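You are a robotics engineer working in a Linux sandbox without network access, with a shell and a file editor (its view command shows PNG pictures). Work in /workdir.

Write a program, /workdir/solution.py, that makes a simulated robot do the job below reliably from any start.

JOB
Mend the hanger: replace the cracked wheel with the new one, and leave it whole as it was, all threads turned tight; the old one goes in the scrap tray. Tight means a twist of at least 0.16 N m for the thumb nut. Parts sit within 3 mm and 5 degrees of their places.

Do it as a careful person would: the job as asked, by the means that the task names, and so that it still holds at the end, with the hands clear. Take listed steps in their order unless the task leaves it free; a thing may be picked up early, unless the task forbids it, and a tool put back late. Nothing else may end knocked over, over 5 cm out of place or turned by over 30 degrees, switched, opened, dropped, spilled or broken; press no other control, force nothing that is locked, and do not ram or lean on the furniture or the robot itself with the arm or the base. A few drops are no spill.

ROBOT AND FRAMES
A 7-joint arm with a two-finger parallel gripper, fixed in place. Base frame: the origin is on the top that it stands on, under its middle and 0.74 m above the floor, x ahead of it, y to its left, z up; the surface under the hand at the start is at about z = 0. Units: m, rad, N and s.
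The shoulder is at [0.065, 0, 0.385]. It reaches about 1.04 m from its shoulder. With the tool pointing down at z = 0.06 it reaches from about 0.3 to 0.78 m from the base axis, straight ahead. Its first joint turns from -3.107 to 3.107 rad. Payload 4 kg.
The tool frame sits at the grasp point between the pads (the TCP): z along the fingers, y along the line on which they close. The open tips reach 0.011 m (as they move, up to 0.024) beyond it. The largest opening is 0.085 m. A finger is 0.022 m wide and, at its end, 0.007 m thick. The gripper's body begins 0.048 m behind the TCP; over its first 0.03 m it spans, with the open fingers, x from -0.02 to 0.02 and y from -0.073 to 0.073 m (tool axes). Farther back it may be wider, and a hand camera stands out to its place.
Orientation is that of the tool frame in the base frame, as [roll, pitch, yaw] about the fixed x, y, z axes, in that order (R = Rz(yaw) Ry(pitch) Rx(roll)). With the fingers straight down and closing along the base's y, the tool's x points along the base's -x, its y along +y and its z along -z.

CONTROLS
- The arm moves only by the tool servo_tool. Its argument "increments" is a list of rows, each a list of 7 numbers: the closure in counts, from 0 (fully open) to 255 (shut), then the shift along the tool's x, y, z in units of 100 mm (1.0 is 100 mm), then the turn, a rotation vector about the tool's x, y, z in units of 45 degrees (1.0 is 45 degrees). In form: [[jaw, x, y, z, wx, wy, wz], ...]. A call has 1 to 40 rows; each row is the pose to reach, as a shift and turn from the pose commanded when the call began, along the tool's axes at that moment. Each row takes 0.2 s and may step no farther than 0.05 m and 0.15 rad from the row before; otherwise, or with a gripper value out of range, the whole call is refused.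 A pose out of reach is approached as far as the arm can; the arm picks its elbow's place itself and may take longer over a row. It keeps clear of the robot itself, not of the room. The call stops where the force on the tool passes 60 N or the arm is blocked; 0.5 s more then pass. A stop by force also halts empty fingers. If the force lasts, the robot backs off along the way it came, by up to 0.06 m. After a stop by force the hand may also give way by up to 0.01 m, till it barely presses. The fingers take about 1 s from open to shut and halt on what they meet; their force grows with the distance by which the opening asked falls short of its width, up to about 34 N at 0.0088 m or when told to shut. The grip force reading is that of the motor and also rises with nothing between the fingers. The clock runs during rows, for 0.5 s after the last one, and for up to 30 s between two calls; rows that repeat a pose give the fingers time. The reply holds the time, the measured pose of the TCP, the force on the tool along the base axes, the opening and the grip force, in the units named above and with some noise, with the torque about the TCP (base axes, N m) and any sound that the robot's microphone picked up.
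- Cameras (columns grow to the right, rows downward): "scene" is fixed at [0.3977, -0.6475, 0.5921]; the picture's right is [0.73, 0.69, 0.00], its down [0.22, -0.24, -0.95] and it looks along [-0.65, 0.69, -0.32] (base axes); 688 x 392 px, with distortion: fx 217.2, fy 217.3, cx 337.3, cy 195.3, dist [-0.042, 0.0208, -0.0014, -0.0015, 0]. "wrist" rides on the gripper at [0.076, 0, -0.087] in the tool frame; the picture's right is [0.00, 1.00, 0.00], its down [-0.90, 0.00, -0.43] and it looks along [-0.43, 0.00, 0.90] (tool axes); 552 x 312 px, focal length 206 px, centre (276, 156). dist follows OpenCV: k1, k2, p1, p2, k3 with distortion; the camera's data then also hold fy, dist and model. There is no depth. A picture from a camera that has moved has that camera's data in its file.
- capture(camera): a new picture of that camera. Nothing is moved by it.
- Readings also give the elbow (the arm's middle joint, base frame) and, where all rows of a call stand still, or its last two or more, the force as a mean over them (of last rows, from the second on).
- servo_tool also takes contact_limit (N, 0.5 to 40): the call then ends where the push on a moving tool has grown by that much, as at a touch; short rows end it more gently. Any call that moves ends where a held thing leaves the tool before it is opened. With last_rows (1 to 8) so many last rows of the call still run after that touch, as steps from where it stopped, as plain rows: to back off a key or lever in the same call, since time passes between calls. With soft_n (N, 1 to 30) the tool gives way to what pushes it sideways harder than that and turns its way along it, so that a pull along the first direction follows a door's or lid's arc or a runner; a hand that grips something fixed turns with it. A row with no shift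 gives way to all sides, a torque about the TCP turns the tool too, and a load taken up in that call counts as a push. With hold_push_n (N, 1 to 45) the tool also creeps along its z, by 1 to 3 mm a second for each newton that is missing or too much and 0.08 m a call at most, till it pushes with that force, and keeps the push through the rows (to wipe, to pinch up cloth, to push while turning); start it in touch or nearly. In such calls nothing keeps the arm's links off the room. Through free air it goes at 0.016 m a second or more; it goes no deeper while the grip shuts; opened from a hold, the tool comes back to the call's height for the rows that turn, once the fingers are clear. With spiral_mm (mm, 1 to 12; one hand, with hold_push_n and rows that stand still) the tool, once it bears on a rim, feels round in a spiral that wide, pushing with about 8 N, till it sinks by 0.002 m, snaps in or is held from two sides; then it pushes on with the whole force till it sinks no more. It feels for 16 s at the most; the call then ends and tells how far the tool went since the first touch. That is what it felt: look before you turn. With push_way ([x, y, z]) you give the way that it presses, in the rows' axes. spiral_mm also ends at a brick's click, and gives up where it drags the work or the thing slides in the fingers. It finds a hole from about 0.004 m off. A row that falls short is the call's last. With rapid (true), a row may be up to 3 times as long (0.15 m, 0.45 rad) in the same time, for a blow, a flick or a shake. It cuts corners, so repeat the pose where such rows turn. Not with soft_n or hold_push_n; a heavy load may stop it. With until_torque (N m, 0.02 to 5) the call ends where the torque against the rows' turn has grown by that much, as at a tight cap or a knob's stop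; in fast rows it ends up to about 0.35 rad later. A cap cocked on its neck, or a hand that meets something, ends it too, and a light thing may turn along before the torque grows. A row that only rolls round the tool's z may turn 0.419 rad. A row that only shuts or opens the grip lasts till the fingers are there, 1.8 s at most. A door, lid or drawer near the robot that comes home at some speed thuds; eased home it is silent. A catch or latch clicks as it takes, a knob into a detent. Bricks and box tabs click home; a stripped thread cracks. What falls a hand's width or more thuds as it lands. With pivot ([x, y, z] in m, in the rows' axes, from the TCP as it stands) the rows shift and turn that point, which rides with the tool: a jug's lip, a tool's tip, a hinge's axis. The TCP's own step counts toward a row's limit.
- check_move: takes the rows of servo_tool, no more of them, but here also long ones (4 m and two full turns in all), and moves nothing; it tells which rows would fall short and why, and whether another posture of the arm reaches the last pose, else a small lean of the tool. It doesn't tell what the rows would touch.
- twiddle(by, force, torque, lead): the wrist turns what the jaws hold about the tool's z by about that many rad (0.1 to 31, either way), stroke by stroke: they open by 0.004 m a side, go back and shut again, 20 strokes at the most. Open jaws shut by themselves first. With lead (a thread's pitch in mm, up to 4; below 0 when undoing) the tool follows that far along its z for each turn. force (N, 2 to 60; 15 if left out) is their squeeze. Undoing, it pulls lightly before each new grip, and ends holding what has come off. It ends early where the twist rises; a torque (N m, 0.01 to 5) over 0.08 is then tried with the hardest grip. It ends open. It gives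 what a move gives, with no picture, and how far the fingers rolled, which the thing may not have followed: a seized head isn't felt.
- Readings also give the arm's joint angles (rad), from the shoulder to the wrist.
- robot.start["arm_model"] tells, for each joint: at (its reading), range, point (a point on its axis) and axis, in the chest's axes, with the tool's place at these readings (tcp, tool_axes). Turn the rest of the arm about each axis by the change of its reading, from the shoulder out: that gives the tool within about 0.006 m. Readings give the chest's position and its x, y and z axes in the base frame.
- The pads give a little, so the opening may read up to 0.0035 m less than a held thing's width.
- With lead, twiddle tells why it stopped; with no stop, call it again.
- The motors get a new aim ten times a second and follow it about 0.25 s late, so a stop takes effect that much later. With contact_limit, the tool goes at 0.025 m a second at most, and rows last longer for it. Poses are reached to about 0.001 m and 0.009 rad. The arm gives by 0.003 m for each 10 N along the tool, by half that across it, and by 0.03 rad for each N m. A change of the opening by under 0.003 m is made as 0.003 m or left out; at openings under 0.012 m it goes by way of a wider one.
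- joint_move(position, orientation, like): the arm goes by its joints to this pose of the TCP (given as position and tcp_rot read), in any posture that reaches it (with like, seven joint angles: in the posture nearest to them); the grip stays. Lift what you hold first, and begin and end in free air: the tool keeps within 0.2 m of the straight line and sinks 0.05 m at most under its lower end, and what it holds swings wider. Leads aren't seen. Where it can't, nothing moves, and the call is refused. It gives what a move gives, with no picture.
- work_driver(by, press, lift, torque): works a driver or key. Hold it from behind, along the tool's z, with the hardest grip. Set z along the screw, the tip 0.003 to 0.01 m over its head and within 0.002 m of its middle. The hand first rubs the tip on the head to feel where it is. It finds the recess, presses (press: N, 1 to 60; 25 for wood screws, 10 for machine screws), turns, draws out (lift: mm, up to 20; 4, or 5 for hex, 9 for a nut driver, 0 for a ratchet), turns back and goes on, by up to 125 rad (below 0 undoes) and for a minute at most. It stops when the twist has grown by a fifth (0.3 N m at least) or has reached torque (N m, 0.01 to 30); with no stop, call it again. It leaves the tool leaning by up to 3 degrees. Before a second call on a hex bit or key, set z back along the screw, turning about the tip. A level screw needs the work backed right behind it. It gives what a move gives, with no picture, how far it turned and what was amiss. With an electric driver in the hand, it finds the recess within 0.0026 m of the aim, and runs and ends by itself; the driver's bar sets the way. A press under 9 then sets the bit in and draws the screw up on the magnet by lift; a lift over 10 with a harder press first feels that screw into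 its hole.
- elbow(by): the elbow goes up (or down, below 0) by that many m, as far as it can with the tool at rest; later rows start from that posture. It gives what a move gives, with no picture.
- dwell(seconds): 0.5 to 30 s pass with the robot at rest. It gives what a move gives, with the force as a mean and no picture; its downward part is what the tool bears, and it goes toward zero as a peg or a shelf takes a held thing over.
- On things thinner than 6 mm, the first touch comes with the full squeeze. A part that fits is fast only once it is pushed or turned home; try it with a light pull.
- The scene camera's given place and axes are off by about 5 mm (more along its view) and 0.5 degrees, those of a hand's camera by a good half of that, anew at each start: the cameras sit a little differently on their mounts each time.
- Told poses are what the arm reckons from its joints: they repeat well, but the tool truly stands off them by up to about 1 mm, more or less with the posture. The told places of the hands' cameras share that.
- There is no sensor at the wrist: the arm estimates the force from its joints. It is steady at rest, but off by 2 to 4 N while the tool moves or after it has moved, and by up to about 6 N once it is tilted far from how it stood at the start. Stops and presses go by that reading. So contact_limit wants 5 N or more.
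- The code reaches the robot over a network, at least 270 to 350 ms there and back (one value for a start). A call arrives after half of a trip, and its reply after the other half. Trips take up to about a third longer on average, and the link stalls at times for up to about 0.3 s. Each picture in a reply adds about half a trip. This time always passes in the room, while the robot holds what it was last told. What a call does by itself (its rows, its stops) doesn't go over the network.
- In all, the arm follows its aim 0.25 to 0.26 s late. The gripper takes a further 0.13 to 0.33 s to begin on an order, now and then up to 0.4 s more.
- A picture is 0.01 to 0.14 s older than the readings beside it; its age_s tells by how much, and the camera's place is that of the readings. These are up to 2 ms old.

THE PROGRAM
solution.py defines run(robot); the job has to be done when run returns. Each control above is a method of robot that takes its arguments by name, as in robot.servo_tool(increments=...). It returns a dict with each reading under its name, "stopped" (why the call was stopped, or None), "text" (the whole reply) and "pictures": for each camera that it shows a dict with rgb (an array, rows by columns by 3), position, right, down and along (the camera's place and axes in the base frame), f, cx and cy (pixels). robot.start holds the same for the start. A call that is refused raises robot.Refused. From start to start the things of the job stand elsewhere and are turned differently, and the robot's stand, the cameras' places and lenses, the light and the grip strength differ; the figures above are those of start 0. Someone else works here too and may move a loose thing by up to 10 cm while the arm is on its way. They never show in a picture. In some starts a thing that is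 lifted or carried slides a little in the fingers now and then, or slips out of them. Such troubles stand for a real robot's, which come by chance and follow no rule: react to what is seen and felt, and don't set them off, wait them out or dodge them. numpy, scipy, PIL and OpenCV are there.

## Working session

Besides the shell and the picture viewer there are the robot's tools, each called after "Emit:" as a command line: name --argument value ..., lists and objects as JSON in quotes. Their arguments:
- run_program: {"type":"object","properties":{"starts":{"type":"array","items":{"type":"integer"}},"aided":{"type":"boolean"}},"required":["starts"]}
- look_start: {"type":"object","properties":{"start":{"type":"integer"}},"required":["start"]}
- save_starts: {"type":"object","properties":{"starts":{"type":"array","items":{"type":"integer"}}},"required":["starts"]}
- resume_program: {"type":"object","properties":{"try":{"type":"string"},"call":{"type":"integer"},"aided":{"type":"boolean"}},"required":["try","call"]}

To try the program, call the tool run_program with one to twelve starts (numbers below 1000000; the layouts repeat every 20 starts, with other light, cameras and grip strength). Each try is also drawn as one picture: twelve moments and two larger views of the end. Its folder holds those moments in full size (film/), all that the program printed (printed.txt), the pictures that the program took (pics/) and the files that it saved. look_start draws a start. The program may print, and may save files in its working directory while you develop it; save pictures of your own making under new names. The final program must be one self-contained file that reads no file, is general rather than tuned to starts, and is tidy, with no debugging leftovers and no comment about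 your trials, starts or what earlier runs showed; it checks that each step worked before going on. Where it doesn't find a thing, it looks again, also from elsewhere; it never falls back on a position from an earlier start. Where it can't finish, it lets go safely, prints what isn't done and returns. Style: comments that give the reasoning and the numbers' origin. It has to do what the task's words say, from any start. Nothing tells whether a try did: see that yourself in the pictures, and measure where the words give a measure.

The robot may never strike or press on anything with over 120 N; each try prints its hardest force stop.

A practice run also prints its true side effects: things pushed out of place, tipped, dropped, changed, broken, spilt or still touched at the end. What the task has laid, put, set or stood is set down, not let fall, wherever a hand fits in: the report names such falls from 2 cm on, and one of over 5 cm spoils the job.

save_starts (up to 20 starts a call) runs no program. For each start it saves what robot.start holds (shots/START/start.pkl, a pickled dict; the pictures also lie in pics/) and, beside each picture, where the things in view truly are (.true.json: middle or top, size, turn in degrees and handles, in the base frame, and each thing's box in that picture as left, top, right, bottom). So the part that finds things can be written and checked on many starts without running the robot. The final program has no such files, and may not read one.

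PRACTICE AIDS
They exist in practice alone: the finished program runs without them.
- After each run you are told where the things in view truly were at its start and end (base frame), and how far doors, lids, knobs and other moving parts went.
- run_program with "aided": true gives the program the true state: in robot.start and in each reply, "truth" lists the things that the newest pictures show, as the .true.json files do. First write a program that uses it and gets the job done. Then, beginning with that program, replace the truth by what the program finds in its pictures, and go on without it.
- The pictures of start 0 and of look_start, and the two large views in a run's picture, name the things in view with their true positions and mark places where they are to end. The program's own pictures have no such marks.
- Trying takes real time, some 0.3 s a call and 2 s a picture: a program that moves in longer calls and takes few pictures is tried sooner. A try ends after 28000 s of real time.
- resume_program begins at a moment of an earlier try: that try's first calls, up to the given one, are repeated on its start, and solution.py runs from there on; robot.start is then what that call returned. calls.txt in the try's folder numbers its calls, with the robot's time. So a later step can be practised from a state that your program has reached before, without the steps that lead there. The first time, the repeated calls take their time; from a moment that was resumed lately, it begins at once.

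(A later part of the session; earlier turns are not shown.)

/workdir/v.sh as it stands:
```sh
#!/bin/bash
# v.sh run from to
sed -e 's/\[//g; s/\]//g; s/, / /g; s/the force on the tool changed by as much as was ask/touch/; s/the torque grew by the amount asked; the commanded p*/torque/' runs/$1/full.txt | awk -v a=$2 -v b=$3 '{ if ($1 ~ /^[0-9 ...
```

Emit:
run_program --starts '[343,344,345,346,347,348,349,350,351,355,358,359]' --aided true

```text
start 343: the program ran to its end; ended at 799 s after 273 calls; force stops 0; side effects: none; picture: runs/022_start343/film.png
truly, at the start (base frame, m): wheel middle [0.395, 0.29, 0.039], turned 0.0 degrees; wheel middle [0.674, 0.304, 0.009], turned 47.0 degrees; hanger cover plate middle [0.45, 0.29, 0.063], turned 0.0 degrees; thumb nut middle [0.395, 0.29, 0.074], turned 0.0 degrees; thumb nut middle [0.505, 0.29, 0.074], turned 0.0 degrees; cracked wheel middle [0.505, 0.29, 0.039], turned 0.0 degrees; scrap top [0.805, 0.369, 0.004], turned -4.0 degrees; plate rest middle [0.19, 0.4, 0.01], turned 0.0 degrees; leaflet middle [0.432, 0.591, 0.133], turned 4.0 degrees
truly, at the end (base frame, m): wheel middle [0.395, 0.29, 0.039], turned 0.0 degrees; wheel middle [0.505, 0.29, 0.039], turned 21.0 degrees; hanger cover plate middle [0.45, 0.29, 0.062], turned 0.0 degrees; thumb nut middle [0.395, 0.29, 0.074], turned -121.0 degrees; thumb nut middle [0.505, 0.29, 0.074], turned -129.0 degrees; cracked wheel middle [0.805, 0.37, 0.013], turned -7.0 degrees; scrap top [0.805, 0.369, 0.004], turned -4.0 degrees; plate rest middle [0.19, 0.4, 0.01], turned 0.0 degrees; leaflet middle [0.432, 0.591, 0.133], turned 4.0 degrees
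494s call 189: the fingers missed the nut; trying again
left: [] 799s 273 calls

start 344: the program ran to its end; ended at 779 s after 284 calls; force stops 0; side effects: none; picture: runs/022_start344/film.png
truly, at the start (base frame, m): wheel middle [0.345, 0.14, 0.039], turned 0.0 degrees; wheel middle [0.642, 0.021, 0.009], turned -148.0 degrees; hanger cover plate middle [0.4, 0.14, 0.063], turned 0.0 degrees; thumb nut middle [0.345, 0.14, 0.074], turned 0.0 degrees; thumb nut middle [0.455, 0.14, 0.074], turned 0.0 degrees; cracked wheel middle [0.455, 0.14, 0.039], turned 0.0 degrees; scrap top [0.656, 0.209, 0.004], turned -17.0 degrees; scrap tray middle [0.656, 0.209, 0.018], turned -17.0 degrees; leaflet middle [0.403, 0.473, 0.133], turned 0.0 degrees; plate rest middle [0.14, 0.25, 0.01], turned 0.0 degrees
truly, at the end (base frame, m): wheel middle [0.345, 0.14, 0.039], turned 0.0 degrees; wheel middle [0.455, 0.14, 0.039], turned -149.0 degrees; hanger cover plate middle [0.401, 0.14, 0.063], turned 0.0 degrees; thumb nut middle [0.345, 0.14, 0.074], turned 0.0 degrees; thumb nut middle [0.455, 0.14, 0.074], turned -99.0 degrees; cracked wheel middle [0.657, 0.209, 0.013], turned 0.0 degrees; scrap top [0.656, 0.209, 0.004], turned -17.0 degrees; plate rest middle [0.14, 0.25, 0.01], turned 0.0 degrees; leaflet middle [0.403, 0.473, 0.133], turned 0.0 degrees; scrap tray middle [0.656, 0.209, 0.018], turned -17.0 degrees
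left: [] 779s 284 calls

start 345: the program ran to its end; ended at 788 s after 278 calls; force stops 0; side effects: none; picture: runs/022_start345/film.png
truly, at the start (base frame, m): wheel middle [0.395, 0.14, 0.039], turned 0.0 degrees; wheel middle [0.604, 0.132, 0.009], turned -23.0 degrees; hanger cover plate middle [0.45, 0.14, 0.063], turned 0.0 degrees; thumb nut middle [0.395, 0.14, 0.074], turned 0.0 degrees; thumb nut middle [0.505, 0.14, 0.074], turned 0.0 degrees; cracked wheel middle [0.505, 0.14, 0.039], turned 0.0 degrees; scrap top [0.761, 0.173, 0.004], turned 39.0 degrees
truly, at the end (base frame, m): wheel middle [0.395, 0.14, 0.039], turned 0.0 degrees; wheel middle [0.505, 0.14, 0.039], turned -24.0 degrees; hanger cover plate middle [0.451, 0.14, 0.063], turned 0.0 degrees; thumb nut middle [0.395, 0.14, 0.074], turned -111.0 degrees; thumb nut middle [0.505, 0.14, 0.074], turned -107.0 degrees; cracked wheel middle [0.761, 0.174, 0.013], turned -1.0 degrees; scrap top [0.761, 0.173, 0.004], turned 39.0 degrees; plate rest middle [0.19, 0.25, 0.01], turned 0.0 degrees; leaflet middle [0.465, 0.456, 0.133], turned -5.0 degrees; scrap tray middle [0.761, 0.173, 0.018], turned 39.0 degrees
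309s call 115: the cover plate slipped out of the fingers; trying again
left: [] 788s 278 calls

start 346: the program ran to its end; ended at 954 s after 323 calls; force stops 0; side effects: none; picture: runs/022_start346/film.png
truly, at the start (base frame, m): wheel middle [0.445, 0.19, 0.039], turned 0.0 degrees; wheel middle [0.612, 0.046, 0.009], turned 126.0 degrees; hanger cover plate middle [0.5, 0.19, 0.063], turned 0.0 degrees; thumb nut middle [0.445, 0.19, 0.074], turned 0.0 degrees; thumb nut middle [0.555, 0.19, 0.074], turned 0.0 degrees; cracked wheel middle [0.555, 0.19, 0.039], turned 0.0 degrees; scrap top [0.808, 0.236, 0.004], turned 137.0 degrees; plate rest middle [0.24, 0.3, 0.01], turned 0.0 degrees; leaflet middle [0.544, 0.472, 0.133], turned 5.0 degrees
truly, at the end (base frame, m): wheel middle [0.445, 0.19, 0.039], turned 0.0 degrees; wheel middle [0.555, 0.19, 0.039], turned 126.0 degrees; hanger cover plate middle [0.5, 0.19, 0.063], turned -1.0 degrees; thumb nut middle [0.445, 0.19, 0.074], turned -135.0 degrees; thumb nut middle [0.555, 0.19, 0.074], turned 138.0 degrees; cracked wheel middle [0.809, 0.236, 0.013], turned 0.0 degrees; scrap top [0.808, 0.236, 0.004], turned 137.0 degrees; plate rest middle [0.24, 0.3, 0.01], turned 0.0 degrees; leaflet middle [0.544, 0.472, 0.133], turned 5.0 degrees; scrap tray middle [0.808, 0.236, 0.018], turned 137.0 degrees
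610s call 224: the nut isn't down on the plate; trying again
left: [] 954s 323 calls

start 347: the program ran to its end; ended at 760 s after 274 calls; force stops 0; side effects: none; picture: runs/022_start347/film.png
truly, at the start (base frame, m): wheel middle [0.395, 0.14, 0.039], turned 0.0 degrees; wheel middle [0.635, 0.181, 0.009], turned -122.0 degrees; hanger cover plate middle [0.45, 0.14, 0.063], turned 0.0 degrees; thumb nut middle [0.395, 0.14, 0.074], turned 0.0 degrees; thumb nut middle [0.505, 0.14, 0.074], turned 0.0 degrees; cracked wheel middle [0.505, 0.14, 0.039], turned 0.0 degrees; scrap top [0.767, 0.159, 0.004], turned -8.0 degrees; plate rest middle [0.19, 0.25, 0.01], turned 0.0 degrees; leaflet middle [0.502, 0.435, 0.133], turned 3.0 degrees
truly, at the end (base frame, m): wheel middle [0.395, 0.14, 0.039], turned 0.0 degrees; wheel middle [0.505, 0.139, 0.039], turned -122.0 degrees; hanger cover plate middle [0.45, 0.14, 0.063], turned 0.0 degrees; thumb nut middle [0.395, 0.14, 0.074], turned -93.0 degrees; thumb nut middle [0.505, 0.14, 0.075], turned -173.0 degrees; cracked wheel middle [0.768, 0.16, 0.013], turned -5.0 degrees; scrap top [0.767, 0.159, 0.004], turned -8.0 degrees; plate rest middle [0.19, 0.25, 0.01], turned 0.0 degrees; leaflet middle [0.502, 0.435, 0.133], turned 3.0 degrees; scrap tray middle [0.767, 0.159, 0.018], turned -8.0 degrees
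left: [] 760s 274 calls

start 348: the program ran to its end; ended at 858 s after 314 calls; force stops 0; side effects: none; picture: runs/022_start348/film.png
truly, at the start (base frame, m): wheel middle [0.295, 0.24, 0.039], turned 0.0 degrees; wheel middle [0.541, 0.161, 0.009], turned -53.0 degrees; hanger cover plate middle [0.35, 0.24, 0.063], turned 0.0 degrees; thumb nut middle [0.295, 0.24, 0.074], turned 0.0 degrees; thumb nut middle [0.405, 0.24, 0.074], turned 0.0 degrees; cracked wheel middle [0.405, 0.24, 0.039], turned 0.0 degrees; scrap top [0.598, 0.315, 0.004], turned 177.0 degrees
truly, at the end (base frame, m): wheel middle [0.295, 0.24, 0.039], turned 0.0 degrees; wheel middle [0.405, 0.24, 0.039], turned -46.0 degrees; hanger cover plate middle [0.351, 0.24, 0.063], turned 0.0 degrees; thumb nut middle [0.295, 0.24, 0.074], turned 48.0 degrees; thumb nut middle [0.405, 0.24, 0.074], turned -140.0 degrees; cracked wheel middle [0.598, 0.314, 0.013], turned 0.0 degrees; scrap top [0.598, 0.315, 0.004], turned 177.0 degrees; plate rest middle [0.09, 0.35, 0.01], turned 0.0 degrees; leaflet middle [0.346, 0.559, 0.133], turned 4.0 degrees; scrap tray middle [0.598, 0.315, 0.018], turned 177.0 degrees
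279s call 107: the nut slipped out of the fingers; trying again
420s call 174: the new wheel slipped out of the fingers; trying again
716s call 267: the fingers missed the nut; trying again
left: [] 858s 314 calls

start 349: the program ran to its end; ended at 1139 s after 465 calls; force stops 0; side effects: none; picture: runs/022_start349/film.png
truly, at the start (base frame, m): steel spacer middle [0.345, 0.14, 0.054], turned 0.0 degrees; wheel middle [0.345, 0.14, 0.039], turned 0.0 degrees; wheel middle [0.591, 0.025, 0.009], turned -179.0 degrees; hanger cover plate middle [0.4, 0.14, 0.063], turned 0.0 degrees; thumb nut middle [0.345, 0.14, 0.074], turned 0.0 degrees; thumb nut middle [0.455, 0.14, 0.074], turned 0.0 degrees; cracked wheel middle [0.455, 0.14, 0.039], turned 0.0 degrees; scrap top [0.643, 0.213, 0.004], turned -85.0 degrees; scrap tray middle [0.643, 0.213, 0.018], turned -85.0 degrees
truly, at the end (base frame, m): steel spacer middle [0.345, 0.14, 0.054], turned 0.0 degrees; wheel middle [0.345, 0.14, 0.039], turned 0.0 degrees; steel spacer middle [0.455, 0.14, 0.054], turned 21.0 degrees; wheel middle [0.455, 0.14, 0.039], turned -179.0 degrees; hanger cover plate middle [0.4, 0.141, 0.063], turned 0.0 degrees; thumb nut middle [0.345, 0.14, 0.074], turned -146.0 degrees; thumb nut middle [0.455, 0.14, 0.074], turned 82.0 degrees; cracked wheel middle [0.646, 0.214, 0.013], turned 0.0 degrees; scrap top [0.643, 0.213, 0.004], turned -85.0 degrees; plate rest middle [0.14, 0.25, 0.01], turned 0.0 degrees; leaflet middle [0.443, 0.444, 0.133], turned -8.0 degrees; scrap tray middle [0.643, 0.213, 0.018], turned -85.0 degrees
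155s call 56: the nut slipped out of the fingers; trying again
182s call 71: the nut didn't lie flat; trying again
218s call 90: the nut didn't lie flat; trying again
263s call 111: the nut didn't lie flat; trying again
642s call 269: the nut slipped out of the fingers; trying again
665s call 284: the nut slipped out of the fingers; trying again
694s call 300: the nut didn't lie flat; trying again
702s call 304: the nut slipped out of the fingers; trying again
730s call 320: the nut didn't lie flat; trying again
766s call 339: the nut didn't lie flat; trying again
812s call 360: the nut didn't lie flat; trying again
996s call 419: the nut slipped out of the fingers; trying again
left: [] 1138s 465 calls

start 350: the program ran to its end; ended at 788 s after 292 calls; force stops 0; side effects: none; picture: runs/022_start350/film.png
truly, at the start (base frame, m): wheel middle [0.245, 0.19, 0.039], turned 0.0 degrees; wheel middle [0.478, 0.069, 0.009], turned 66.0 degrees; hanger cover plate middle [0.3, 0.19, 0.063], turned 0.0 degrees; thumb nut middle [0.245, 0.19, 0.074], turned 0.0 degrees; thumb nut middle [0.355, 0.19, 0.074], turned 0.0 degrees; cracked wheel middle [0.355, 0.19, 0.039], turned 0.0 degrees; scrap top [0.597, 0.282, 0.004], turned 121.0 degrees
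truly, at the end (base frame, m): wheel middle [0.245, 0.19, 0.039], turned 0.0 degrees; wheel middle [0.355, 0.19, 0.039], turned 66.0 degrees; hanger cover plate middle [0.299, 0.19, 0.063], turned 0.0 degrees; thumb nut middle [0.245, 0.19, 0.074], turned -117.0 degrees; thumb nut middle [0.355, 0.19, 0.074], turned -129.0 degrees; cracked wheel middle [0.6, 0.283, 0.013], turned 0.0 degrees; scrap top [0.597, 0.282, 0.004], turned 121.0 degrees; leaflet middle [0.243, 0.465, 0.133], turned 4.0 degrees; plate rest middle [0.04, 0.3, 0.01], turned 0.0 degrees; scrap tray middle [0.597, 0.282, 0.018], turned 121.0 degrees
left: [] 787s 292 calls

start 351: the program ran to its end; ended at 849 s after 311 calls; force stops 0; side effects: none; picture: runs/022_start351/film.png
truly, at the start (base frame, m): steel spacer middle [0.395, 0.19, 0.054], turned 0.0 degrees; wheel middle [0.395, 0.19, 0.039], turned 0.0 degrees; wheel middle [0.591, 0.034, 0.009], turned 13.0 degrees; hanger cover plate middle [0.45, 0.19, 0.063], turned 0.0 degrees; thumb nut middle [0.395, 0.19, 0.074], turned 0.0 degrees; thumb nut middle [0.505, 0.19, 0.074], turned 0.0 degrees; cracked wheel middle [0.505, 0.19, 0.039], turned 0.0 degrees; scrap top [0.722, 0.127, 0.004], turned 13.0 degrees
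truly, at the end (base frame, m): steel spacer middle [0.395, 0.19, 0.054], turned 0.0 degrees; wheel middle [0.395, 0.19, 0.039], turned 0.0 degrees; wheel middle [0.505, 0.19, 0.039], turned 13.0 degrees; hanger cover plate middle [0.451, 0.19, 0.063], turned 0.0 degrees; thumb nut middle [0.395, 0.19, 0.074], turned -144.0 degrees; thumb nut middle [0.505, 0.19, 0.074], turned -101.0 degrees; cracked wheel middle [0.723, 0.128, 0.013], turned 0.0 degrees; scrap top [0.722, 0.127, 0.004], turned 13.0 degrees; plate rest middle [0.19, 0.3, 0.01], turned 0.0 degrees; leaflet middle [0.548, 0.47, 0.133], turned -4.0 degrees; scrap tray middle [0.722, 0.127, 0.018], turned 13.0 degrees
408s call 152: something keeps the fingers from the new wheel; trying again
left: [] 849s 311 calls

start 355: the program ran to its end; ended at 801 s after 305 calls; force stops 0; side effects: none; picture: runs/022_start355/film.png
truly, at the start (base frame, m): wheel middle [0.445, 0.19, 0.039], turned 0.0 degrees; wheel middle [0.675, 0.221, 0.009], turned 163.0 degrees; hanger cover plate middle [0.5, 0.19, 0.063], turned 0.0 degrees; thumb nut middle [0.445, 0.19, 0.074], turned 0.0 degrees; thumb nut middle [0.555, 0.19, 0.074], turned 0.0 degrees; cracked wheel middle [0.555, 0.19, 0.039], turned 0.0 degrees; scrap top [0.843, 0.285, 0.004], turned 25.0 degrees; leaflet middle [0.51, 0.498, 0.133], turned 6.0 degrees; plate rest middle [0.24, 0.3, 0.01], turned 0.0 degrees
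truly, at the end (base frame, m): wheel middle [0.445, 0.19, 0.039], turned 0.0 degrees; steel spacer middle [0.555, 0.189, 0.054], turned 0.0 degrees; wheel middle [0.555, 0.19, 0.039], turned 163.0 degrees; hanger cover plate middle [0.5, 0.19, 0.063], turned 0.0 degrees; thumb nut middle [0.445, 0.19, 0.074], turned 0.0 degrees; thumb nut middle [0.555, 0.19, 0.074], turned -96.0 degrees; cracked wheel middle [0.842, 0.285, 0.013], turned -1.0 degrees; scrap top [0.843, 0.286, 0.004], turned 25.0 degrees; plate rest middle [0.24, 0.3, 0.01], turned 0.0 degrees; leaflet middle [0.51, 0.498, 0.133], turned 6.0 degrees
left: [] 801s 305 calls

start 358: the program ran to its end; ended at 740 s after 264 calls; force stops 0; side effects: none; picture: runs/022_start358/film.png
truly, at the start (base frame, m): wheel middle [0.295, 0.14, 0.039], turned 0.0 degrees; wheel middle [0.58, 0.105, 0.009], turned 175.0 degrees; hanger cover plate middle [0.35, 0.14, 0.063], turned 0.0 degrees; thumb nut middle [0.295, 0.14, 0.074], turned 0.0 degrees; thumb nut middle [0.405, 0.14, 0.074], turned 0.0 degrees; cracked wheel middle [0.405, 0.14, 0.039], turned 0.0 degrees; scrap top [0.7, 0.214, 0.004], turned -2.0 degrees; leaflet middle [0.245, 0.419, 0.133], turned 6.0 degrees; plate rest middle [0.09, 0.25, 0.01], turned 0.0 degrees
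truly, at the end (base frame, m): wheel middle [0.295, 0.14, 0.039], turned 0.0 degrees; wheel middle [0.405, 0.14, 0.039], turned 175.0 degrees; hanger cover plate middle [0.351, 0.14, 0.063], turned 0.0 degrees; thumb nut middle [0.295, 0.14, 0.074], turned -145.0 degrees; thumb nut middle [0.405, 0.14, 0.074], turned -101.0 degrees; cracked wheel middle [0.701, 0.214, 0.013], turned 0.0 degrees; scrap top [0.7, 0.214, 0.004], turned -2.0 degrees; leaflet middle [0.245, 0.419, 0.133], turned 6.0 degrees; plate rest middle [0.09, 0.25, 0.01], turned 0.0 degrees
left: [] 740s 264 calls

start 359: the program ran to its end; ended at 789 s after 283 calls; force stops 0; side effects: none; picture: runs/022_start359/film.png
truly, at the start (base frame, m): wheel middle [0.445, 0.19, 0.039], turned 0.0 degrees; wheel middle [0.806, 0.131, 0.009], turned 49.0 degrees; hanger cover plate middle [0.5, 0.19, 0.063], turned 0.0 degrees; thumb nut middle [0.445, 0.19, 0.074], turned 0.0 degrees; thumb nut middle [0.555, 0.19, 0.074], turned 0.0 degrees; cracked wheel middle [0.555, 0.19, 0.039], turned 0.0 degrees; scrap top [0.75, 0.271, 0.004], turned -3.0 degrees; leaflet middle [0.484, 0.504, 0.133], turned -2.0 degrees; plate rest middle [0.24, 0.3, 0.01], turned 0.0 degrees
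truly, at the end (base frame, m): wheel middle [0.445, 0.19, 0.039], turned 0.0 degrees; wheel middle [0.555, 0.19, 0.039], turned 47.0 degrees; hanger cover plate middle [0.501, 0.19, 0.063], turned 0.0 degrees; thumb nut middle [0.445, 0.19, 0.074], turned 0.0 degrees; thumb nut middle [0.555, 0.19, 0.074], turned -98.0 degrees; cracked wheel middle [0.75, 0.27, 0.013], turned 1.0 degrees; scrap top [0.75, 0.271, 0.004], turned -3.0 degrees; plate rest middle [0.24, 0.3, 0.01], turned 0.0 degrees; leaflet middle [0.484, 0.504, 0.133], turned -2.0 degrees; scrap tray middle [0.75, 0.271, 0.018], turned -3.0 degrees
642s call 236: the fingers missed the nut; trying again
left: [] 789s 283 calls
```

```bash
cd /workdir; grep -h "a nut bears" runs/022_*/full.txt | awk '{printf "%s ", $7}'; echo; for s in 347; do n=$(grep -n "done: fit the cover" runs/022_start$s/full.txt | cut -d: -f1); awk -v n=$n 'NR>n' runs/022_start$s/full.txt | sed -e 's/\[//g; s/\]//g; s/, / /g' | sed -E 's/ q7 [-0-9.]+ el [0-9.]+//; s/ r ([-0-9.]+) ([-0-9.]+) / r \2 /; s/the torque grew by the amount asked; the commanded p*/torque/' | cut -c1-230 | head -62; done
```

```text
of of of of of of of of of of of of of of of of of of of of of of of of of 
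184 480s pick/reach_round/grip 1 p 450.1 139.4 125.3 r 0.0 -0.002 F 0.1 0.9 -0.7 Tz 0.11 w 43.3 gf 0
185 482s pick/reach_round/travel/move 5 p 480.7 0.2 125.3 r 0.002 -0.002 F 0.1 -0.2 -1.3 Tz 0.05 w 43.3 gf 0
186 PIC 19 pick/reach_round/look
   match (0.9 480 0 16 -1)
   spot nut True 480.1 -0.0 16.0 -0.6
187 484s pick/reach_round/travel/move 2 p 480.7 0.5 125.4 r 0.0 -0.002 F 0.1 -0.3 -1.3 Tz 0.05 w 43.3 gf 0
188 490s pick/reach_round/lower 22 cont=10 p 481.2 0.1 25.5 r 0.0 -0.002 F 0.7 -0.2 0.2 Tz 0.15 w 43.3 gf 0 <thumb nut 480 0 8 107 t0>
189 492s pick/grip 1 p 481.0 0.1 25.2 r 0.0 -0.002 F 0.5 -0.4 0.1 Tz 0.14 w 27.3 gf 35 <thumb nut 479 0 8 112 t1>
190 PIC 20 pick/look
   match (0.84 480 0 16 -1)
   spot nut True 480.1 0.1 16.0 -0.6
191 497s pick/rise/move 4 cont=25 p 480.3 0.8 124.9 r 0.0 -0.002 F -0.6 0.0 -0.7 Tz 0.16 w 27.3 gf 35 <thumb nut 479 1 108 112 t0>
192 499s screw_on/travel/move 5 p 505.1 140.3 124.6 r -0.007 0.007 F -0.2 0.9 -0.6 Tz 0.08 w 27.3 gf 34 <thumb nut 503 140 108 112 t0>
193 503s screw_on/roll 9 p 505.5 139.9 124.7 r 0.004 2.604 F 0.5 0.5 -1.7 Tz 0.18 w 27.3 gf 35 <thumb nut 507 139 108 -99 t1>
194 504s screw_on/slide_on/travel/move 2 p 504.7 140.1 124.6 r 0.004 2.602 F 0.1 0.4 -1.8 Tz 0.2 w 27.3 gf 35 <thumb nut 506 139 108 -99 t1>
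195 507s screw_on/slide_on/lower 11 cont=8 p 504.3 140.5 99.5 r 0.002 2.602 F -0.2 0.5 -0.3 Tz 0.28 w 27.3 gf 34 stopped in row 11: the force on the tool changed by as much as was ask <thumb nut 505 140 83 -99 t0>
196 515s screw_on/roll 14 hold=5 p 504.8 138.4 98.4 r -0.003 -2.0 F -0.9 -4.7 6.1 Tz 0.25 w 27.3 gf 35 <thumb nut 505 140 81 -3 t0>
197 516s screw_on/is_anchored/move 2 p 504.8 138.5 98.4 r -0.004 -2.002 F 2.3 -3.7 -4.4 Tz 0.24 w 27.3 gf 35 <thumb nut 505 140 81 -3 t0>
198 517s screw_on/is_anchored 1 p 504.8 138.5 98.4 r -0.004 -2.002 F -0.8 -4.8 6.2 Tz 0.24 w 27.3 gf 35 <thumb nut 505 140 81 -3 t0>
199 523s screw_on/roll 14 p 505.1 141.5 95.3 r 0.0 2.604 F 0.1 0.3 -0.6 Tz 0.21 w 43.3 gf 0 <thumb nut 505 140 81 -3 t0>
200 529s screw_on/roll 14 unti=0.4 p 504.7 138.5 94.2 r -0.005 -2.007 F 0.1 -6.4 1.3 Tz -0.01 w 27.3 gf 35 <thumb nut 505 140 80 89 t0>
201 534s screw_on/roll 14 p 505.3 141.7 91.2 r 0.0 2.606 F 0.3 0.6 -0.6 Tz 0.08 w 43.3 gf 0 <thumb nut 505 140 80 89 t0>
202 540s screw_on/roll 14 unti=0.4 p 504.4 138.1 90.3 r -0.005 -2.005 F -0.5 -5.8 -0.2 Tz 0.09 w 27.3 gf 35 <thumb nut 505 140 79 179 t0>
203 545s screw_on/roll 14 p 505.5 142.0 89.2 r 0.002 2.609 F 0.4 0.2 -0.3 Tz 0.2 w 43.3 gf 0 <thumb nut 505 140 79 179 t0>
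204 552s screw_on/roll 14 unti=0.4 p 504.5 138.1 88.7 r -0.007 -1.993 F -1.1 -8.0 -0.2 Tz 0.25 w 27.3 gf 34 <thumb nut 505 140 78 -91 t0>
205 558s screw_on/roll 14 p 504.6 141.5 90.1 r 0.002 2.606 F 0.4 1.1 0.2 Tz 0.17 w 43.3 gf 0 <thumb nut 505 140 78 -91 t0>
206 563s screw_on/roll 14 unti=0.4 p 504.6 138.0 89.1 r -0.005 -2.002 F -1.5 -5.6 0.2 Tz 0.24 w 27.3 gf 34 <thumb nut 505 140 77 -1 t0>
207 569s screw_on/roll 14 p 505.4 142.0 90.2 r 0.0 2.607 F 0.8 0.5 -1.4 Tz 0.09 w 43.3 gf 0 <thumb nut 505 140 77 -1 t0>
208 575s screw_on/roll 14 unti=0.4 p 504.7 138.4 88.9 r -0.007 -2.0 F -0.4 -6.1 0.8 Tz 0.17 w 27.3 gf 35 <thumb nut 505 140 76 89 t0>
209 580s screw_on/roll 14 p 505.0 142.4 89.6 r 0.002 2.609 F -0.9 1.0 -1.5 Tz 0.12 w 43.3 gf 0 <thumb nut 505 140 76 89 t0>
210 586s screw_on/roll 14 unti=0.4 p 506.1 137.9 88.9 r -0.005 -1.281 F -0.2 0.9 -0.1 Tz -0.02 w 27.3 gf 34 stopped in row 12: torque <thumb nut 505 140 75 -140 t0>
211 587s screw_on/tighten/roll 3 p 506.1 137.8 88.9 r -0.004 -1.3 F -0.3 0.2 0.2 Tz 0.36 w 27.3 gf 35 <thumb nut 505 140 75 -141 t0>
212 589s screw_on/tighten/roll 3 p 506.0 137.8 88.9 r -0.004 -1.33 F -0.2 0.6 -0.3 Tz 0.33 w 27.3 gf 34 <thumb nut 505 140 75 -142 t0>
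213 590s screw_on/tighten/roll 3 p 505.9 137.8 88.9 r -0.003 -1.356 F -0.3 0.5 0.0 Tz 0.35 w 27.3 gf 35 <thumb nut 505 140 75 -144 t0>
214 592s screw_on/tighten/roll 3 p 505.9 137.8 88.9 r -0.004 -1.389 F -0.4 0.2 0.3 Tz 0.35 w 27.3 gf 35 <thumb nut 505 140 75 -146 t0>
215 593s screw_on/tighten/roll 3 p 505.8 137.8 88.8 r -0.003 -1.419 F -0.3 0.3 -0.1 Tz 0.29 w 27.3 gf 35 <thumb nut 505 140 75 -148 t0>
216 595s screw_on/tighten/roll 3 p 505.7 137.7 88.8 r -0.003 -1.449 F 0.3 0.4 0.2 Tz 0.25 w 27.3 gf 34 <thumb nut 505 140 75 -149 t0>
217 596s screw_on/tighten/roll 3 p 505.7 137.7 88.8 r -0.004 -1.475 F 0.4 0.3 0.1 Tz 0.22 w 27.3 gf 34 <thumb nut 505 140 75 -151 t0>
218 598s screw_on/tighten/roll 3 p 505.6 137.7 88.8 r -0.003 -1.505 F 0.2 0.7 0.1 Tz 0.2 w 27.3 gf 35 <thumb nut 505 140 75 -153 t0>
219 599s screw_on/tighten/roll 3 p 505.6 137.7 88.8 r -0.004 -1.536 F -1.9 0.5 0.7 Tz 0.25 w 27.3 gf 35 <thumb nut 505 140 75 -154 t0>
220 601s screw_on/tighten/roll 3 p 505.5 137.6 88.8 r -0.002 -1.567 F -1.6 0.2 0.8 Tz 0.27 w 27.3 gf 34 <thumb nut 505 140 75 -156 t0>
221 602s screw_on/tighten/roll 3 p 505.4 137.6 88.8 r -0.002 -1.597 F -2.1 0.0 0.7 Tz 0.29 w 27.3 gf 35 <thumb nut 505 140 75 -158 t0>
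222 604s screw_on/tighten/roll 3 p 505.4 137.6 88.8 r -0.002 -1.625 F -1.8 0.1 0.8 Tz 0.33 w 27.3 gf 35 <thumb nut 505 140 75 -159 t0>
223 605s screw_on/tighten/roll 3 p 505.3 137.6 88.8 r -0.002 -1.653 F -1.9 -0.1 -0.3 Tz 0.34 w 27.3 gf 35 <thumb nut 505 140 75 -161 t0>
224 607s screw_on/tighten/roll 3 p 505.2 137.6 88.8 r -0.002 -1.686 F -1.8 -0.3 0.5 Tz 0.36 w 27.3 gf 34 <thumb nut 505 140 75 -163 t0>
225 608s screw_on/tighten/roll 3 p 505.2 137.6 88.8 r -0.002 -1.714 F -2.0 -0.3 0.3 Tz 0.38 w 27.3 gf 35 <thumb nut 505 140 75 -165 t0>
226 610s screw_on/tighten/roll 3 p 505.1 137.6 88.8 r -0.002 -1.742 F -2.2 -0.3 0.3 Tz 0.36 w 27.3 gf 35 <thumb nut 505 140 75 -166 t0>
227 611s screw_on/tighten/roll 3 p 505.0 137.7 88.8 r -0.002 -1.775 F -1.6 -0.2 0.0 Tz 0.48 w 27.3 gf 35 <thumb nut 505 140 75 -168 t0>
228 613s screw_on/tighten/roll 3 p 505.0 137.7 88.8 r -0.002 -1.801 F -1.5 -0.4 -0.1 Tz 0.47 w 27.3 gf 35 <thumb nut 505 140 75 -170 t0>
229 614s screw_on/tighten/roll 3 p 504.8 137.7 88.7 r -0.002 -1.833 F -2.2 -0.7 0.5 Tz 0.47 w 27.3 gf 35 <thumb nut 505 140 75 -171 t0>
230 616s screw_on/tighten/roll 3 p 504.8 137.7 88.7 r -0.002 -1.864 F -1.3 -0.8 0.1 Tz 0.51 w 27.3 gf 35 <thumb nut 505 140 75 -173 t0>
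## a nut bears a twist of 0.51 N m
231 617s screw_on/grip 1 p 505.9 137.8 88.8 r -0.002 -1.873 F 0.4 -0.1 -0.4 Tz 0.27 w 43.3 gf 0 <thumb nut 505 140 75 -173 t0>
232 618s screw_on/unwind/rise/move 2 p 506.3 137.1 125.2 r -0.002 -1.873 F 0.7 0.7 0.3 Tz 0.13 w 43.3 gf 0
233 621s screw_on/unwind/roll 8 p 506.3 137.0 125.2 r 0.0 0.3 F 0.4 -0.2 -0.9 Tz 0.14 w 43.3 gf 0
234 623s screw_on/look_at/travel/move 4 p 505.2 140.4 132.1 r -0.002 -0.003 F -0.7 0.6 -0.2 Tz 0.11 w 43.3 gf 0
235 PIC 21 screw_on/look_at/look
   match (0.85 505 140 83 0)
   spot nut True 505.4 139.8 83.5 -0.0
236 625s pick/reach_round/grip 1 p 505.0 140.5 131.8 r -0.002 -0.002 F -0.8 0.6 -0.0 Tz 0.11 w 43.3 gf 0
237 627s pick/reach_round/travel/move 6 p 381.1 -0.4 125.2 r -0.003 -0.002 F 0.7 -0.4 -1.0 Tz 0.06 w 43.3 gf 0
238 PIC 22 pick/reach_round/look
```

```bash
cd /workdir && ./v.sh 022_start346 186 262 230
```

```text
186 509s pick/reach_round/grip 1 p 501.3 190.6 125.0 r 0.002 -0.005 F 0.5 -0.7 -0.8 Tz 0.3 w 43.3 gf 0
187 511s pick/reach_round/travel/move 7 p 478.8 -45.7 125.0 r -0.003 -0.002 F 1.2 -0.4 -2.2 Tz 0.01 w 43.3 gf 0
188 PIC 19 pick/reach_round/look
   match (0.86 478 -46 16 -3)
   spot nut True 478.0 -46.2 16.0 -3.5
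189 513s pick/reach_round/travel/move 2 p 478.3 -46.0 126.0 r -0.003 -0.002 F 0.2 -0.1 -3.3 Tz 0.06 w 43.3 gf 0
190 518s pick/reach_round/lower 22 cont=10 p 478.3 -46.3 26.1 r -0.003 -0.002 F 1.0 -0.2 -1.3 Tz 0.19 w 43.3 gf 0 <thumb nut 477 -46 8 88 t0>
191 521s pick/grip 1 p 478.1 -46.3 26.1 r -0.003 -0.002 F 1.0 -0.2 -1.1 Tz 0.18 w 29.3 gf 34 <thumb nut 477 -47 8 88 t0>
192 PIC 20 pick/look
   match (0.77 478 -46 16 -3)
   spot nut True 478.1 -46.1 16.0 -3.5
193 526s pick/rise/move 4 cont=25 p 478.7 -46.4 125.2 r -0.003 -0.002 F -0.6 0.0 -3.1 Tz 0.01 w 29.3 gf 34 <thumb nut 477 -47 107 88 t0>
194 529s screw_on/travel/move 8 p 555.1 191.1 123.7 r -0.002 -0.004 F -0.1 -1.5 -0.2 Tz 0.0 w 29.3 gf 33 <thumb nut 554 190 106 88 t0>
195 532s screw_on/roll 9 p 555.6 190.1 124.4 r -0.004 2.667 F -0.4 -0.7 -1.2 Tz 0.23 w 29.3 gf 34 <thumb nut 556 189 107 -119 t0>
196 533s screw_on/slide_on/travel/move 2 p 555.3 190.2 124.5 r -0.003 2.665 F -0.5 -0.8 -1.0 Tz 0.24 w 29.3 gf 34 <thumb nut 555 189 107 -119 t0>
197 536s screw_on/slide_on/lower 10 cont=8 p 554.9 190.8 100.3 r -0.003 2.667 F -2.3 -1.0 2.3 Tz 0.19 w 29.3 gf 34 <thumb nut 555 190 83 -119 t0>
198 544s screw_on/roll 14 hold=5 p 555.1 189.8 99.5 r -0.002 -1.927 F -2.0 -3.9 5.9 Tz 0.17 w 29.3 gf 34 <thumb nut 555 190 81 -23 t0>
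199 545s screw_on/is_anchored/move 2 p 555.1 189.8 99.5 r -0.002 -1.927 F 0.3 -3.5 -1.3 Tz 0.17 w 29.3 gf 34 <thumb nut 555 190 81 -23 t0>
200 546s screw_on/is_anchored 1 p 555.1 189.8 99.5 r -0.002 -1.927 F -3.0 -3.9 6.2 Tz 0.18 w 29.3 gf 34 <thumb nut 555 190 81 -23 t0>
201 552s screw_on/roll 14 p 555.7 191.6 95.8 r -0.004 2.662 F -0.4 -1.3 -2.4 Tz 0.08 w 43.3 gf 0 <thumb nut 555 190 81 -23 t0>
202 560s screw_on/roll 14 unti=0.4 p 555.0 190.4 95.7 r -0.001 -1.946 F -3.7 -1.3 1.7 Tz 0.21 w 29.3 gf 34 <thumb nut 555 190 80 74 t0>
203 565s screw_on/roll 14 p 556.1 191.2 92.1 r 0.001 2.664 F 0.7 -0.4 0.4 Tz 0.18 w 42.9 gf 0 <thumb nut 555 190 80 74 t0>
204 571s screw_on/roll 14 unti=0.4 p 555.3 191.1 91.6 r 0.003 -1.944 F -2.4 -3.1 1.2 Tz 0.06 w 27.3 gf 34 <thumb nut 555 190 79 180 t0>
205 577s screw_on/roll 14 p 555.2 191.1 88.5 r 0.0 2.667 F 1.8 -1.3 -0.9 Tz 0.23 w 43.3 gf 0 <thumb nut 555 190 79 180 t0>
206 583s screw_on/roll 14 unti=0.4 p 554.9 190.1 89.0 r -0.002 -1.766 F 0.8 -1.9 -1.6 Tz -0.19 w 27.3 gf 34 stopped in row 13: torque <thumb nut 555 190 78 -78 t0>
207 584s screw_on/tighten/roll 3 p 554.9 190.1 89.0 r -0.001 -1.782 F 0.9 -0.6 -2.3 Tz 0.22 w 27.3 gf 34 <thumb nut 555 190 78 -79 t0>
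208 586s screw_on/tighten/roll 3 p 554.9 190.1 89.0 r -0.001 -1.808 F -2.1 -0.5 -1.8 Tz 0.23 w 27.3 gf 34 <thumb nut 555 190 78 -81 t0>
209 587s screw_on/tighten/roll 3 p 554.9 190.1 89.0 r -0.002 -1.841 F -1.3 -0.9 -1.1 Tz 0.27 w 27.3 gf 34 <thumb nut 555 190 78 -83 t0>
210 589s screw_on/tighten/roll 3 p 554.9 190.1 89.0 r -0.002 -1.869 F -0.3 -1.4 -1.0 Tz 0.37 w 27.3 gf 34 <thumb nut 555 190 78 -84 t0>
211 590s screw_on/tighten/roll 3 p 554.9 190.1 89.0 r -0.002 -1.897 F -0.3 -1.2 -0.9 Tz 0.3 w 27.3 gf 34 <thumb nut 555 190 78 -86 t0>
212 592s screw_on/tighten/roll 3 p 554.8 190.1 89.0 r -0.002 -1.927 F -0.4 -1.7 -0.3 Tz 0.36 w 27.3 gf 34 <thumb nut 555 190 78 -88 t0>
213 593s screw_on/tighten/roll 3 p 554.8 190.1 89.0 r -0.002 -1.958 F 0.2 -0.1 -0.2 Tz 0.31 w 27.3 gf 34 <thumb nut 555 190 78 -89 t0>
214 595s screw_on/tighten/roll 3 p 554.8 190.1 89.0 r -0.002 -1.986 F -1.5 -0.8 0.1 Tz 0.3 w 27.3 gf 34 <thumb nut 555 190 78 -91 t0>
215 596s screw_on/tighten/roll 3 p 554.8 190.1 89.0 r -0.002 -2.016 F 0.3 -2.0 -0.3 Tz 0.36 w 27.3 gf 34 <thumb nut 555 190 78 -93 t0>
216 598s screw_on/tighten/roll 3 p 554.8 190.2 89.0 r -0.002 -2.049 F 0.6 -2.4 -0.2 Tz 0.39 w 27.3 gf 34 <thumb nut 555 190 78 -95 t0>
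217 599s screw_on/tighten/roll 3 p 554.7 190.2 89.0 r -0.002 -2.075 F 1.3 -0.8 -1.4 Tz 0.37 w 27.3 gf 34 <thumb nut 555 190 78 -96 t0>
218 600s screw_on/tighten/roll 3 p 554.7 190.2 89.0 r -0.002 -2.103 F 0.4 -0.6 -2.2 Tz 0.38 w 27.3 gf 34 <thumb nut 555 190 78 -98 t0>
219 602s screw_on/tighten/roll 3 p 554.7 190.2 89.0 r -0.001 -2.136 F 1.1 -1.5 -2.5 Tz 0.51 w 27.3 gf 34 <thumb nut 555 190 78 -100 t0>
## a nut bears a twist of 0.51 N m
220 603s screw_on/grip 1 p 554.7 190.2 88.9 r -0.002 -2.146 F 1.5 -1.8 -3.0 Tz 0.13 w 43.3 gf 0 <thumb nut 555 190 78 -100 t0>
221 605s screw_on/unwind/rise/move 2 p 554.7 190.1 124.8 r -0.002 -2.146 F 0.0 0.2 -2.2 Tz 0.18 w 43.3 gf 0
222 608s screw_on/unwind/roll 9 p 555.4 190.6 124.8 r -0.002 0.37 F 1.4 1.1 0.8 Tz 0.17 w 43.3 gf 0
223 610s screw_on/look_at/travel/move 4 p 555.9 189.8 132.6 r -0.002 -0.003 F 0.7 -1.1 -3.4 Tz 0.17 w 43.3 gf 0
224 PIC 21 screw_on/look_at/look
   match (0.77 555 190 86 0)
   spot nut True 555.5 190.4 87.1 -0.0
## the nut isn't down on the plate; trying again
225 611s grip 1 p 555.8 189.7 132.4 r -0.002 -0.002 F 0.8 -0.9 -3.4 Tz 0.16 w 43.3 gf 0
226 613s unwind/roll 3 p 555.7 189.6 132.1 r 0.0 0.366 F 1.5 0.3 -0.9 Tz 0.15 w 43.3 gf 0
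227 615s search/search/grip 1 p 555.9 189.9 132.1 r 0.0 0.365 F 0.4 -0.6 -0.7 Tz 0.13 w 85.0 gf 0
228 617s search/search/look_at/travel/move 4 p 555.6 150.8 189.9 r 0.004 -0.002 F 1.2 0.4 -2.1 Tz 0.05 w 85.0 gf 0
229 PIC 22 search/search/look_at/look <thumb nut 378 -46 8 68 t0> <thumb nut 555 190 78 -100 t0>
230 619s search/search/look_at/travel/move 3 p 555.3 231.0 189.6 r 0.003 0.0 F 0.7 -0.8 -2.2 Tz 0.08 w 85.0 gf 0
231 PIC 23 search/search/look_at/look <thumb nut 378 -46 8 68 t0> <thumb nut 555 190 78 -100 t0>
   match (0.85 557 190 86 0) (0.37 447 192 76 0)
   spot nut True 556.6 190.1 86.4 -0.0
232 621s pick/reach_round/grip 1 p 555.4 230.6 190.0 r 0.003 0.0 F 0.6 -0.8 -2.1 Tz 0.08 w 43.7 gf 0
233 623s pick/reach_round/travel/move 3 p 556.5 189.8 124.5 r 0.003 0.0 F -0.9 -1.6 -1.8 Tz 0.2 w 43.7 gf 0
234 625s pick/reach_round/roll 7 p 556.7 190.9 125.0 r 0.005 -1.939 F 1.4 -2.0 -2.2 Tz 0.15 w 43.7 gf 0
235 627s pick/reach_round/travel/move 2 p 556.8 190.7 125.1 r 0.005 -1.936 F 1.5 -1.9 -2.4 Tz 0.18 w 43.7 gf 0
236 629s pick/reach_round/lower 9 cont=10 p 557.0 190.2 96.2 r 0.005 -1.936 F 0.4 -1.4 0.2 Tz 0.09 w 43.7 gf 0 <thumb nut 555 190 78 -100 t0>
237 631s pick/grip 1 p 555.1 191.1 95.9 r 0.004 -1.936 F -2.0 -0.3 -0.2 Tz 0.11 w 28.9 gf 34 <thumb nut 555 190 78 -100 t0>
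238 636s pick/unscrew/roll 14 p 555.9 190.3 96.2 r -0.004 2.667 F -2.6 -2.4 -2.3 Tz 0.16 w 28.9 gf 34 <thumb nut 555 190 79 166 t0>
239 638s pick/unscrew/is_anchored/move 2 p 555.9 190.2 96.2 r -0.005 2.663 F -1.6 -1.3 -12.8 Tz 0.19 w 28.5 gf 34 <thumb nut 555 190 79 165 t0>
240 638s pick/unscrew/is_anchored 1 p 555.9 190.2 96.2 r -0.004 2.663 F -4.0 -2.7 -5.5 Tz 0.18 w 28.5 gf 34 <thumb nut 555 190 79 166 t0>
241 644s pick/unscrew/roll 14 p 557.5 190.5 97.1 r 0.002 -1.937 F 2.4 -1.7 0.7 Tz -0.02 w 43.7 gf 0 <thumb nut 555 190 79 166 t0>
242 650s pick/unscrew/roll 14 p 556.3 190.1 97.5 r -0.003 2.667 F -4.7 -1.7 0.3 Tz 0.16 w 29.3 gf 34 <thumb nut 555 190 80 70 t0>
243 651s pick/unscrew/is_anchored/move 2 p 556.3 190.1 97.5 r -0.004 2.665 F -1.3 -1.7 -12.7 Tz 0.22 w 29.3 gf 34 <thumb nut 555 190 80 69 t0>
244 652s pick/unscrew/is_anchored 1 p 556.4 190.2 97.5 r -0.005 2.663 F -5.9 -3.7 -4.3 Tz 0.19 w 29.3 gf 34 <thumb nut 555 190 80 69 t0>
245 658s pick/unscrew/roll 14 p 557.2 190.4 97.4 r 0.002 -1.934 F 1.3 -1.3 -1.6 Tz 0.05 w 43.3 gf 0 <thumb nut 555 190 80 70 t0>
246 664s pick/unscrew/roll 14 p 555.9 190.4 97.6 r 0.002 2.667 F -4.6 -0.8 -2.3 Tz 0.17 w 29.3 gf 33 <thumb nut 555 190 81 -26 t0>
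247 665s pick/unscrew/is_anchored/move 2 p 555.9 190.4 97.6 r 0.002 2.667 F -3.1 0.0 -14.3 Tz 0.16 w 29.3 gf 34 <thumb nut 555 190 81 -26 t0>
248 666s pick/unscrew/is_anchored 1 p 555.9 190.4 97.6 r 0.002 2.667 F -6.3 -1.8 -5.0 Tz 0.15 w 29.3 gf 34 <thumb nut 555 190 81 -26 t0>
249 672s pick/unscrew/roll 14 p 557.2 190.3 98.2 r 0.0 -1.936 F 0.8 0.5 -0.8 Tz 0.31 w 43.3 gf 0 <thumb nut 555 190 81 -26 t0>
250 677s pick/unscrew/roll 14 p 555.7 190.4 98.4 r 0.0 2.668 F -4.8 -0.7 -3.5 Tz 0.16 w 29.3 gf 34 <thumb nut 555 190 83 -123 t0>
251 678s pick/unscrew/is_anchored/move 2 p 555.7 190.4 98.4 r -0.001 2.663 F -3.1 0.2 -15.6 Tz 0.18 w 29.3 gf 35 <thumb nut 555 190 83 -124 t0>
252 680s pick/unscrew/is_anchored 1 p 555.7 190.4 98.4 r -0.001 2.663 F -6.3 -1.4 -6.2 Tz 0.17 w 29.3 gf 34 <thumb nut 555 190 83 -124 t0>
253 686s pick/unscrew/roll 14 p 557.0 190.3 99.5 r 0.002 -1.935 F 0.1 -1.2 -0.4 Tz 0.1 w 42.9 gf 0 <thumb nut 555 190 83 -124 t0>
254 691s pick/unscrew/roll 14 p 556.5 190.0 100.0 r 0.0 2.67 F -2.6 -0.2 -1.7 Tz 0.21 w 28.5 gf 33 <thumb nut 555 190 84 139 t1>
255 692s pick/unscrew/is_anchored/move 2 p 556.8 189.8 104.8 r 0.002 2.667 F 0.7 -2.1 -1.2 Tz 0.09 w 28.5 gf 34 <thumb nut 556 189 89 139 t1>
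256 694s pick/rise/move 2 cont=25 p 557.4 190.0 125.1 r 0.0 2.667 F 1.7 -0.5 -1.7 Tz 0.17 w 28.5 gf 34 <thumb nut 556 190 109 139 t1>
257 697s pick/unwind/roll 8 p 557.0 189.9 125.1 r 0.003 0.363 F -0.2 -0.6 -2.0 Tz 0.07 w 28.5 gf 34 <thumb nut 557 189 109 7 t0>
258 699s screw_on/travel/move 4 p 555.4 190.2 124.7 r -0.002 0.0 F 1.8 0.2 -2.5 Tz 0.04 w 28.5 gf 34 <thumb nut 556 189 108 -14 t1>
259 702s screw_on/roll 9 p 555.7 190.7 125.1 r 0.0 2.663 F 1.4 0.2 -0.5 Tz 0.07 w 28.5 gf 34 <thumb nut 555 190 109 139 t1>
260 703s screw_on/slide_on/travel/move 2 p 555.6 190.5 124.9 r 0.0 2.661 F 1.1 0.2 -0.6 Tz 0.08 w 28.5 gf 34 <thumb nut 555 190 109 139 t1>
261 706s screw_on/slide_on/lower 11 cont=8 p 556.2 190.2 98.5 r 0.0 2.661 F -0.4 -0.5 0.0 Tz 0.25 w 28.5 gf 34 <thumb nut 555 190 83 138 t0>
262 714s screw_on/roll 14 hold=5 p 554.9 190.6 97.4 r 0.002 -1.931 F -2.3 -1.3 6.8 Tz 0.11 w 27.3 gf 34 <thumb nut 555 190 81 -132 t0>
```

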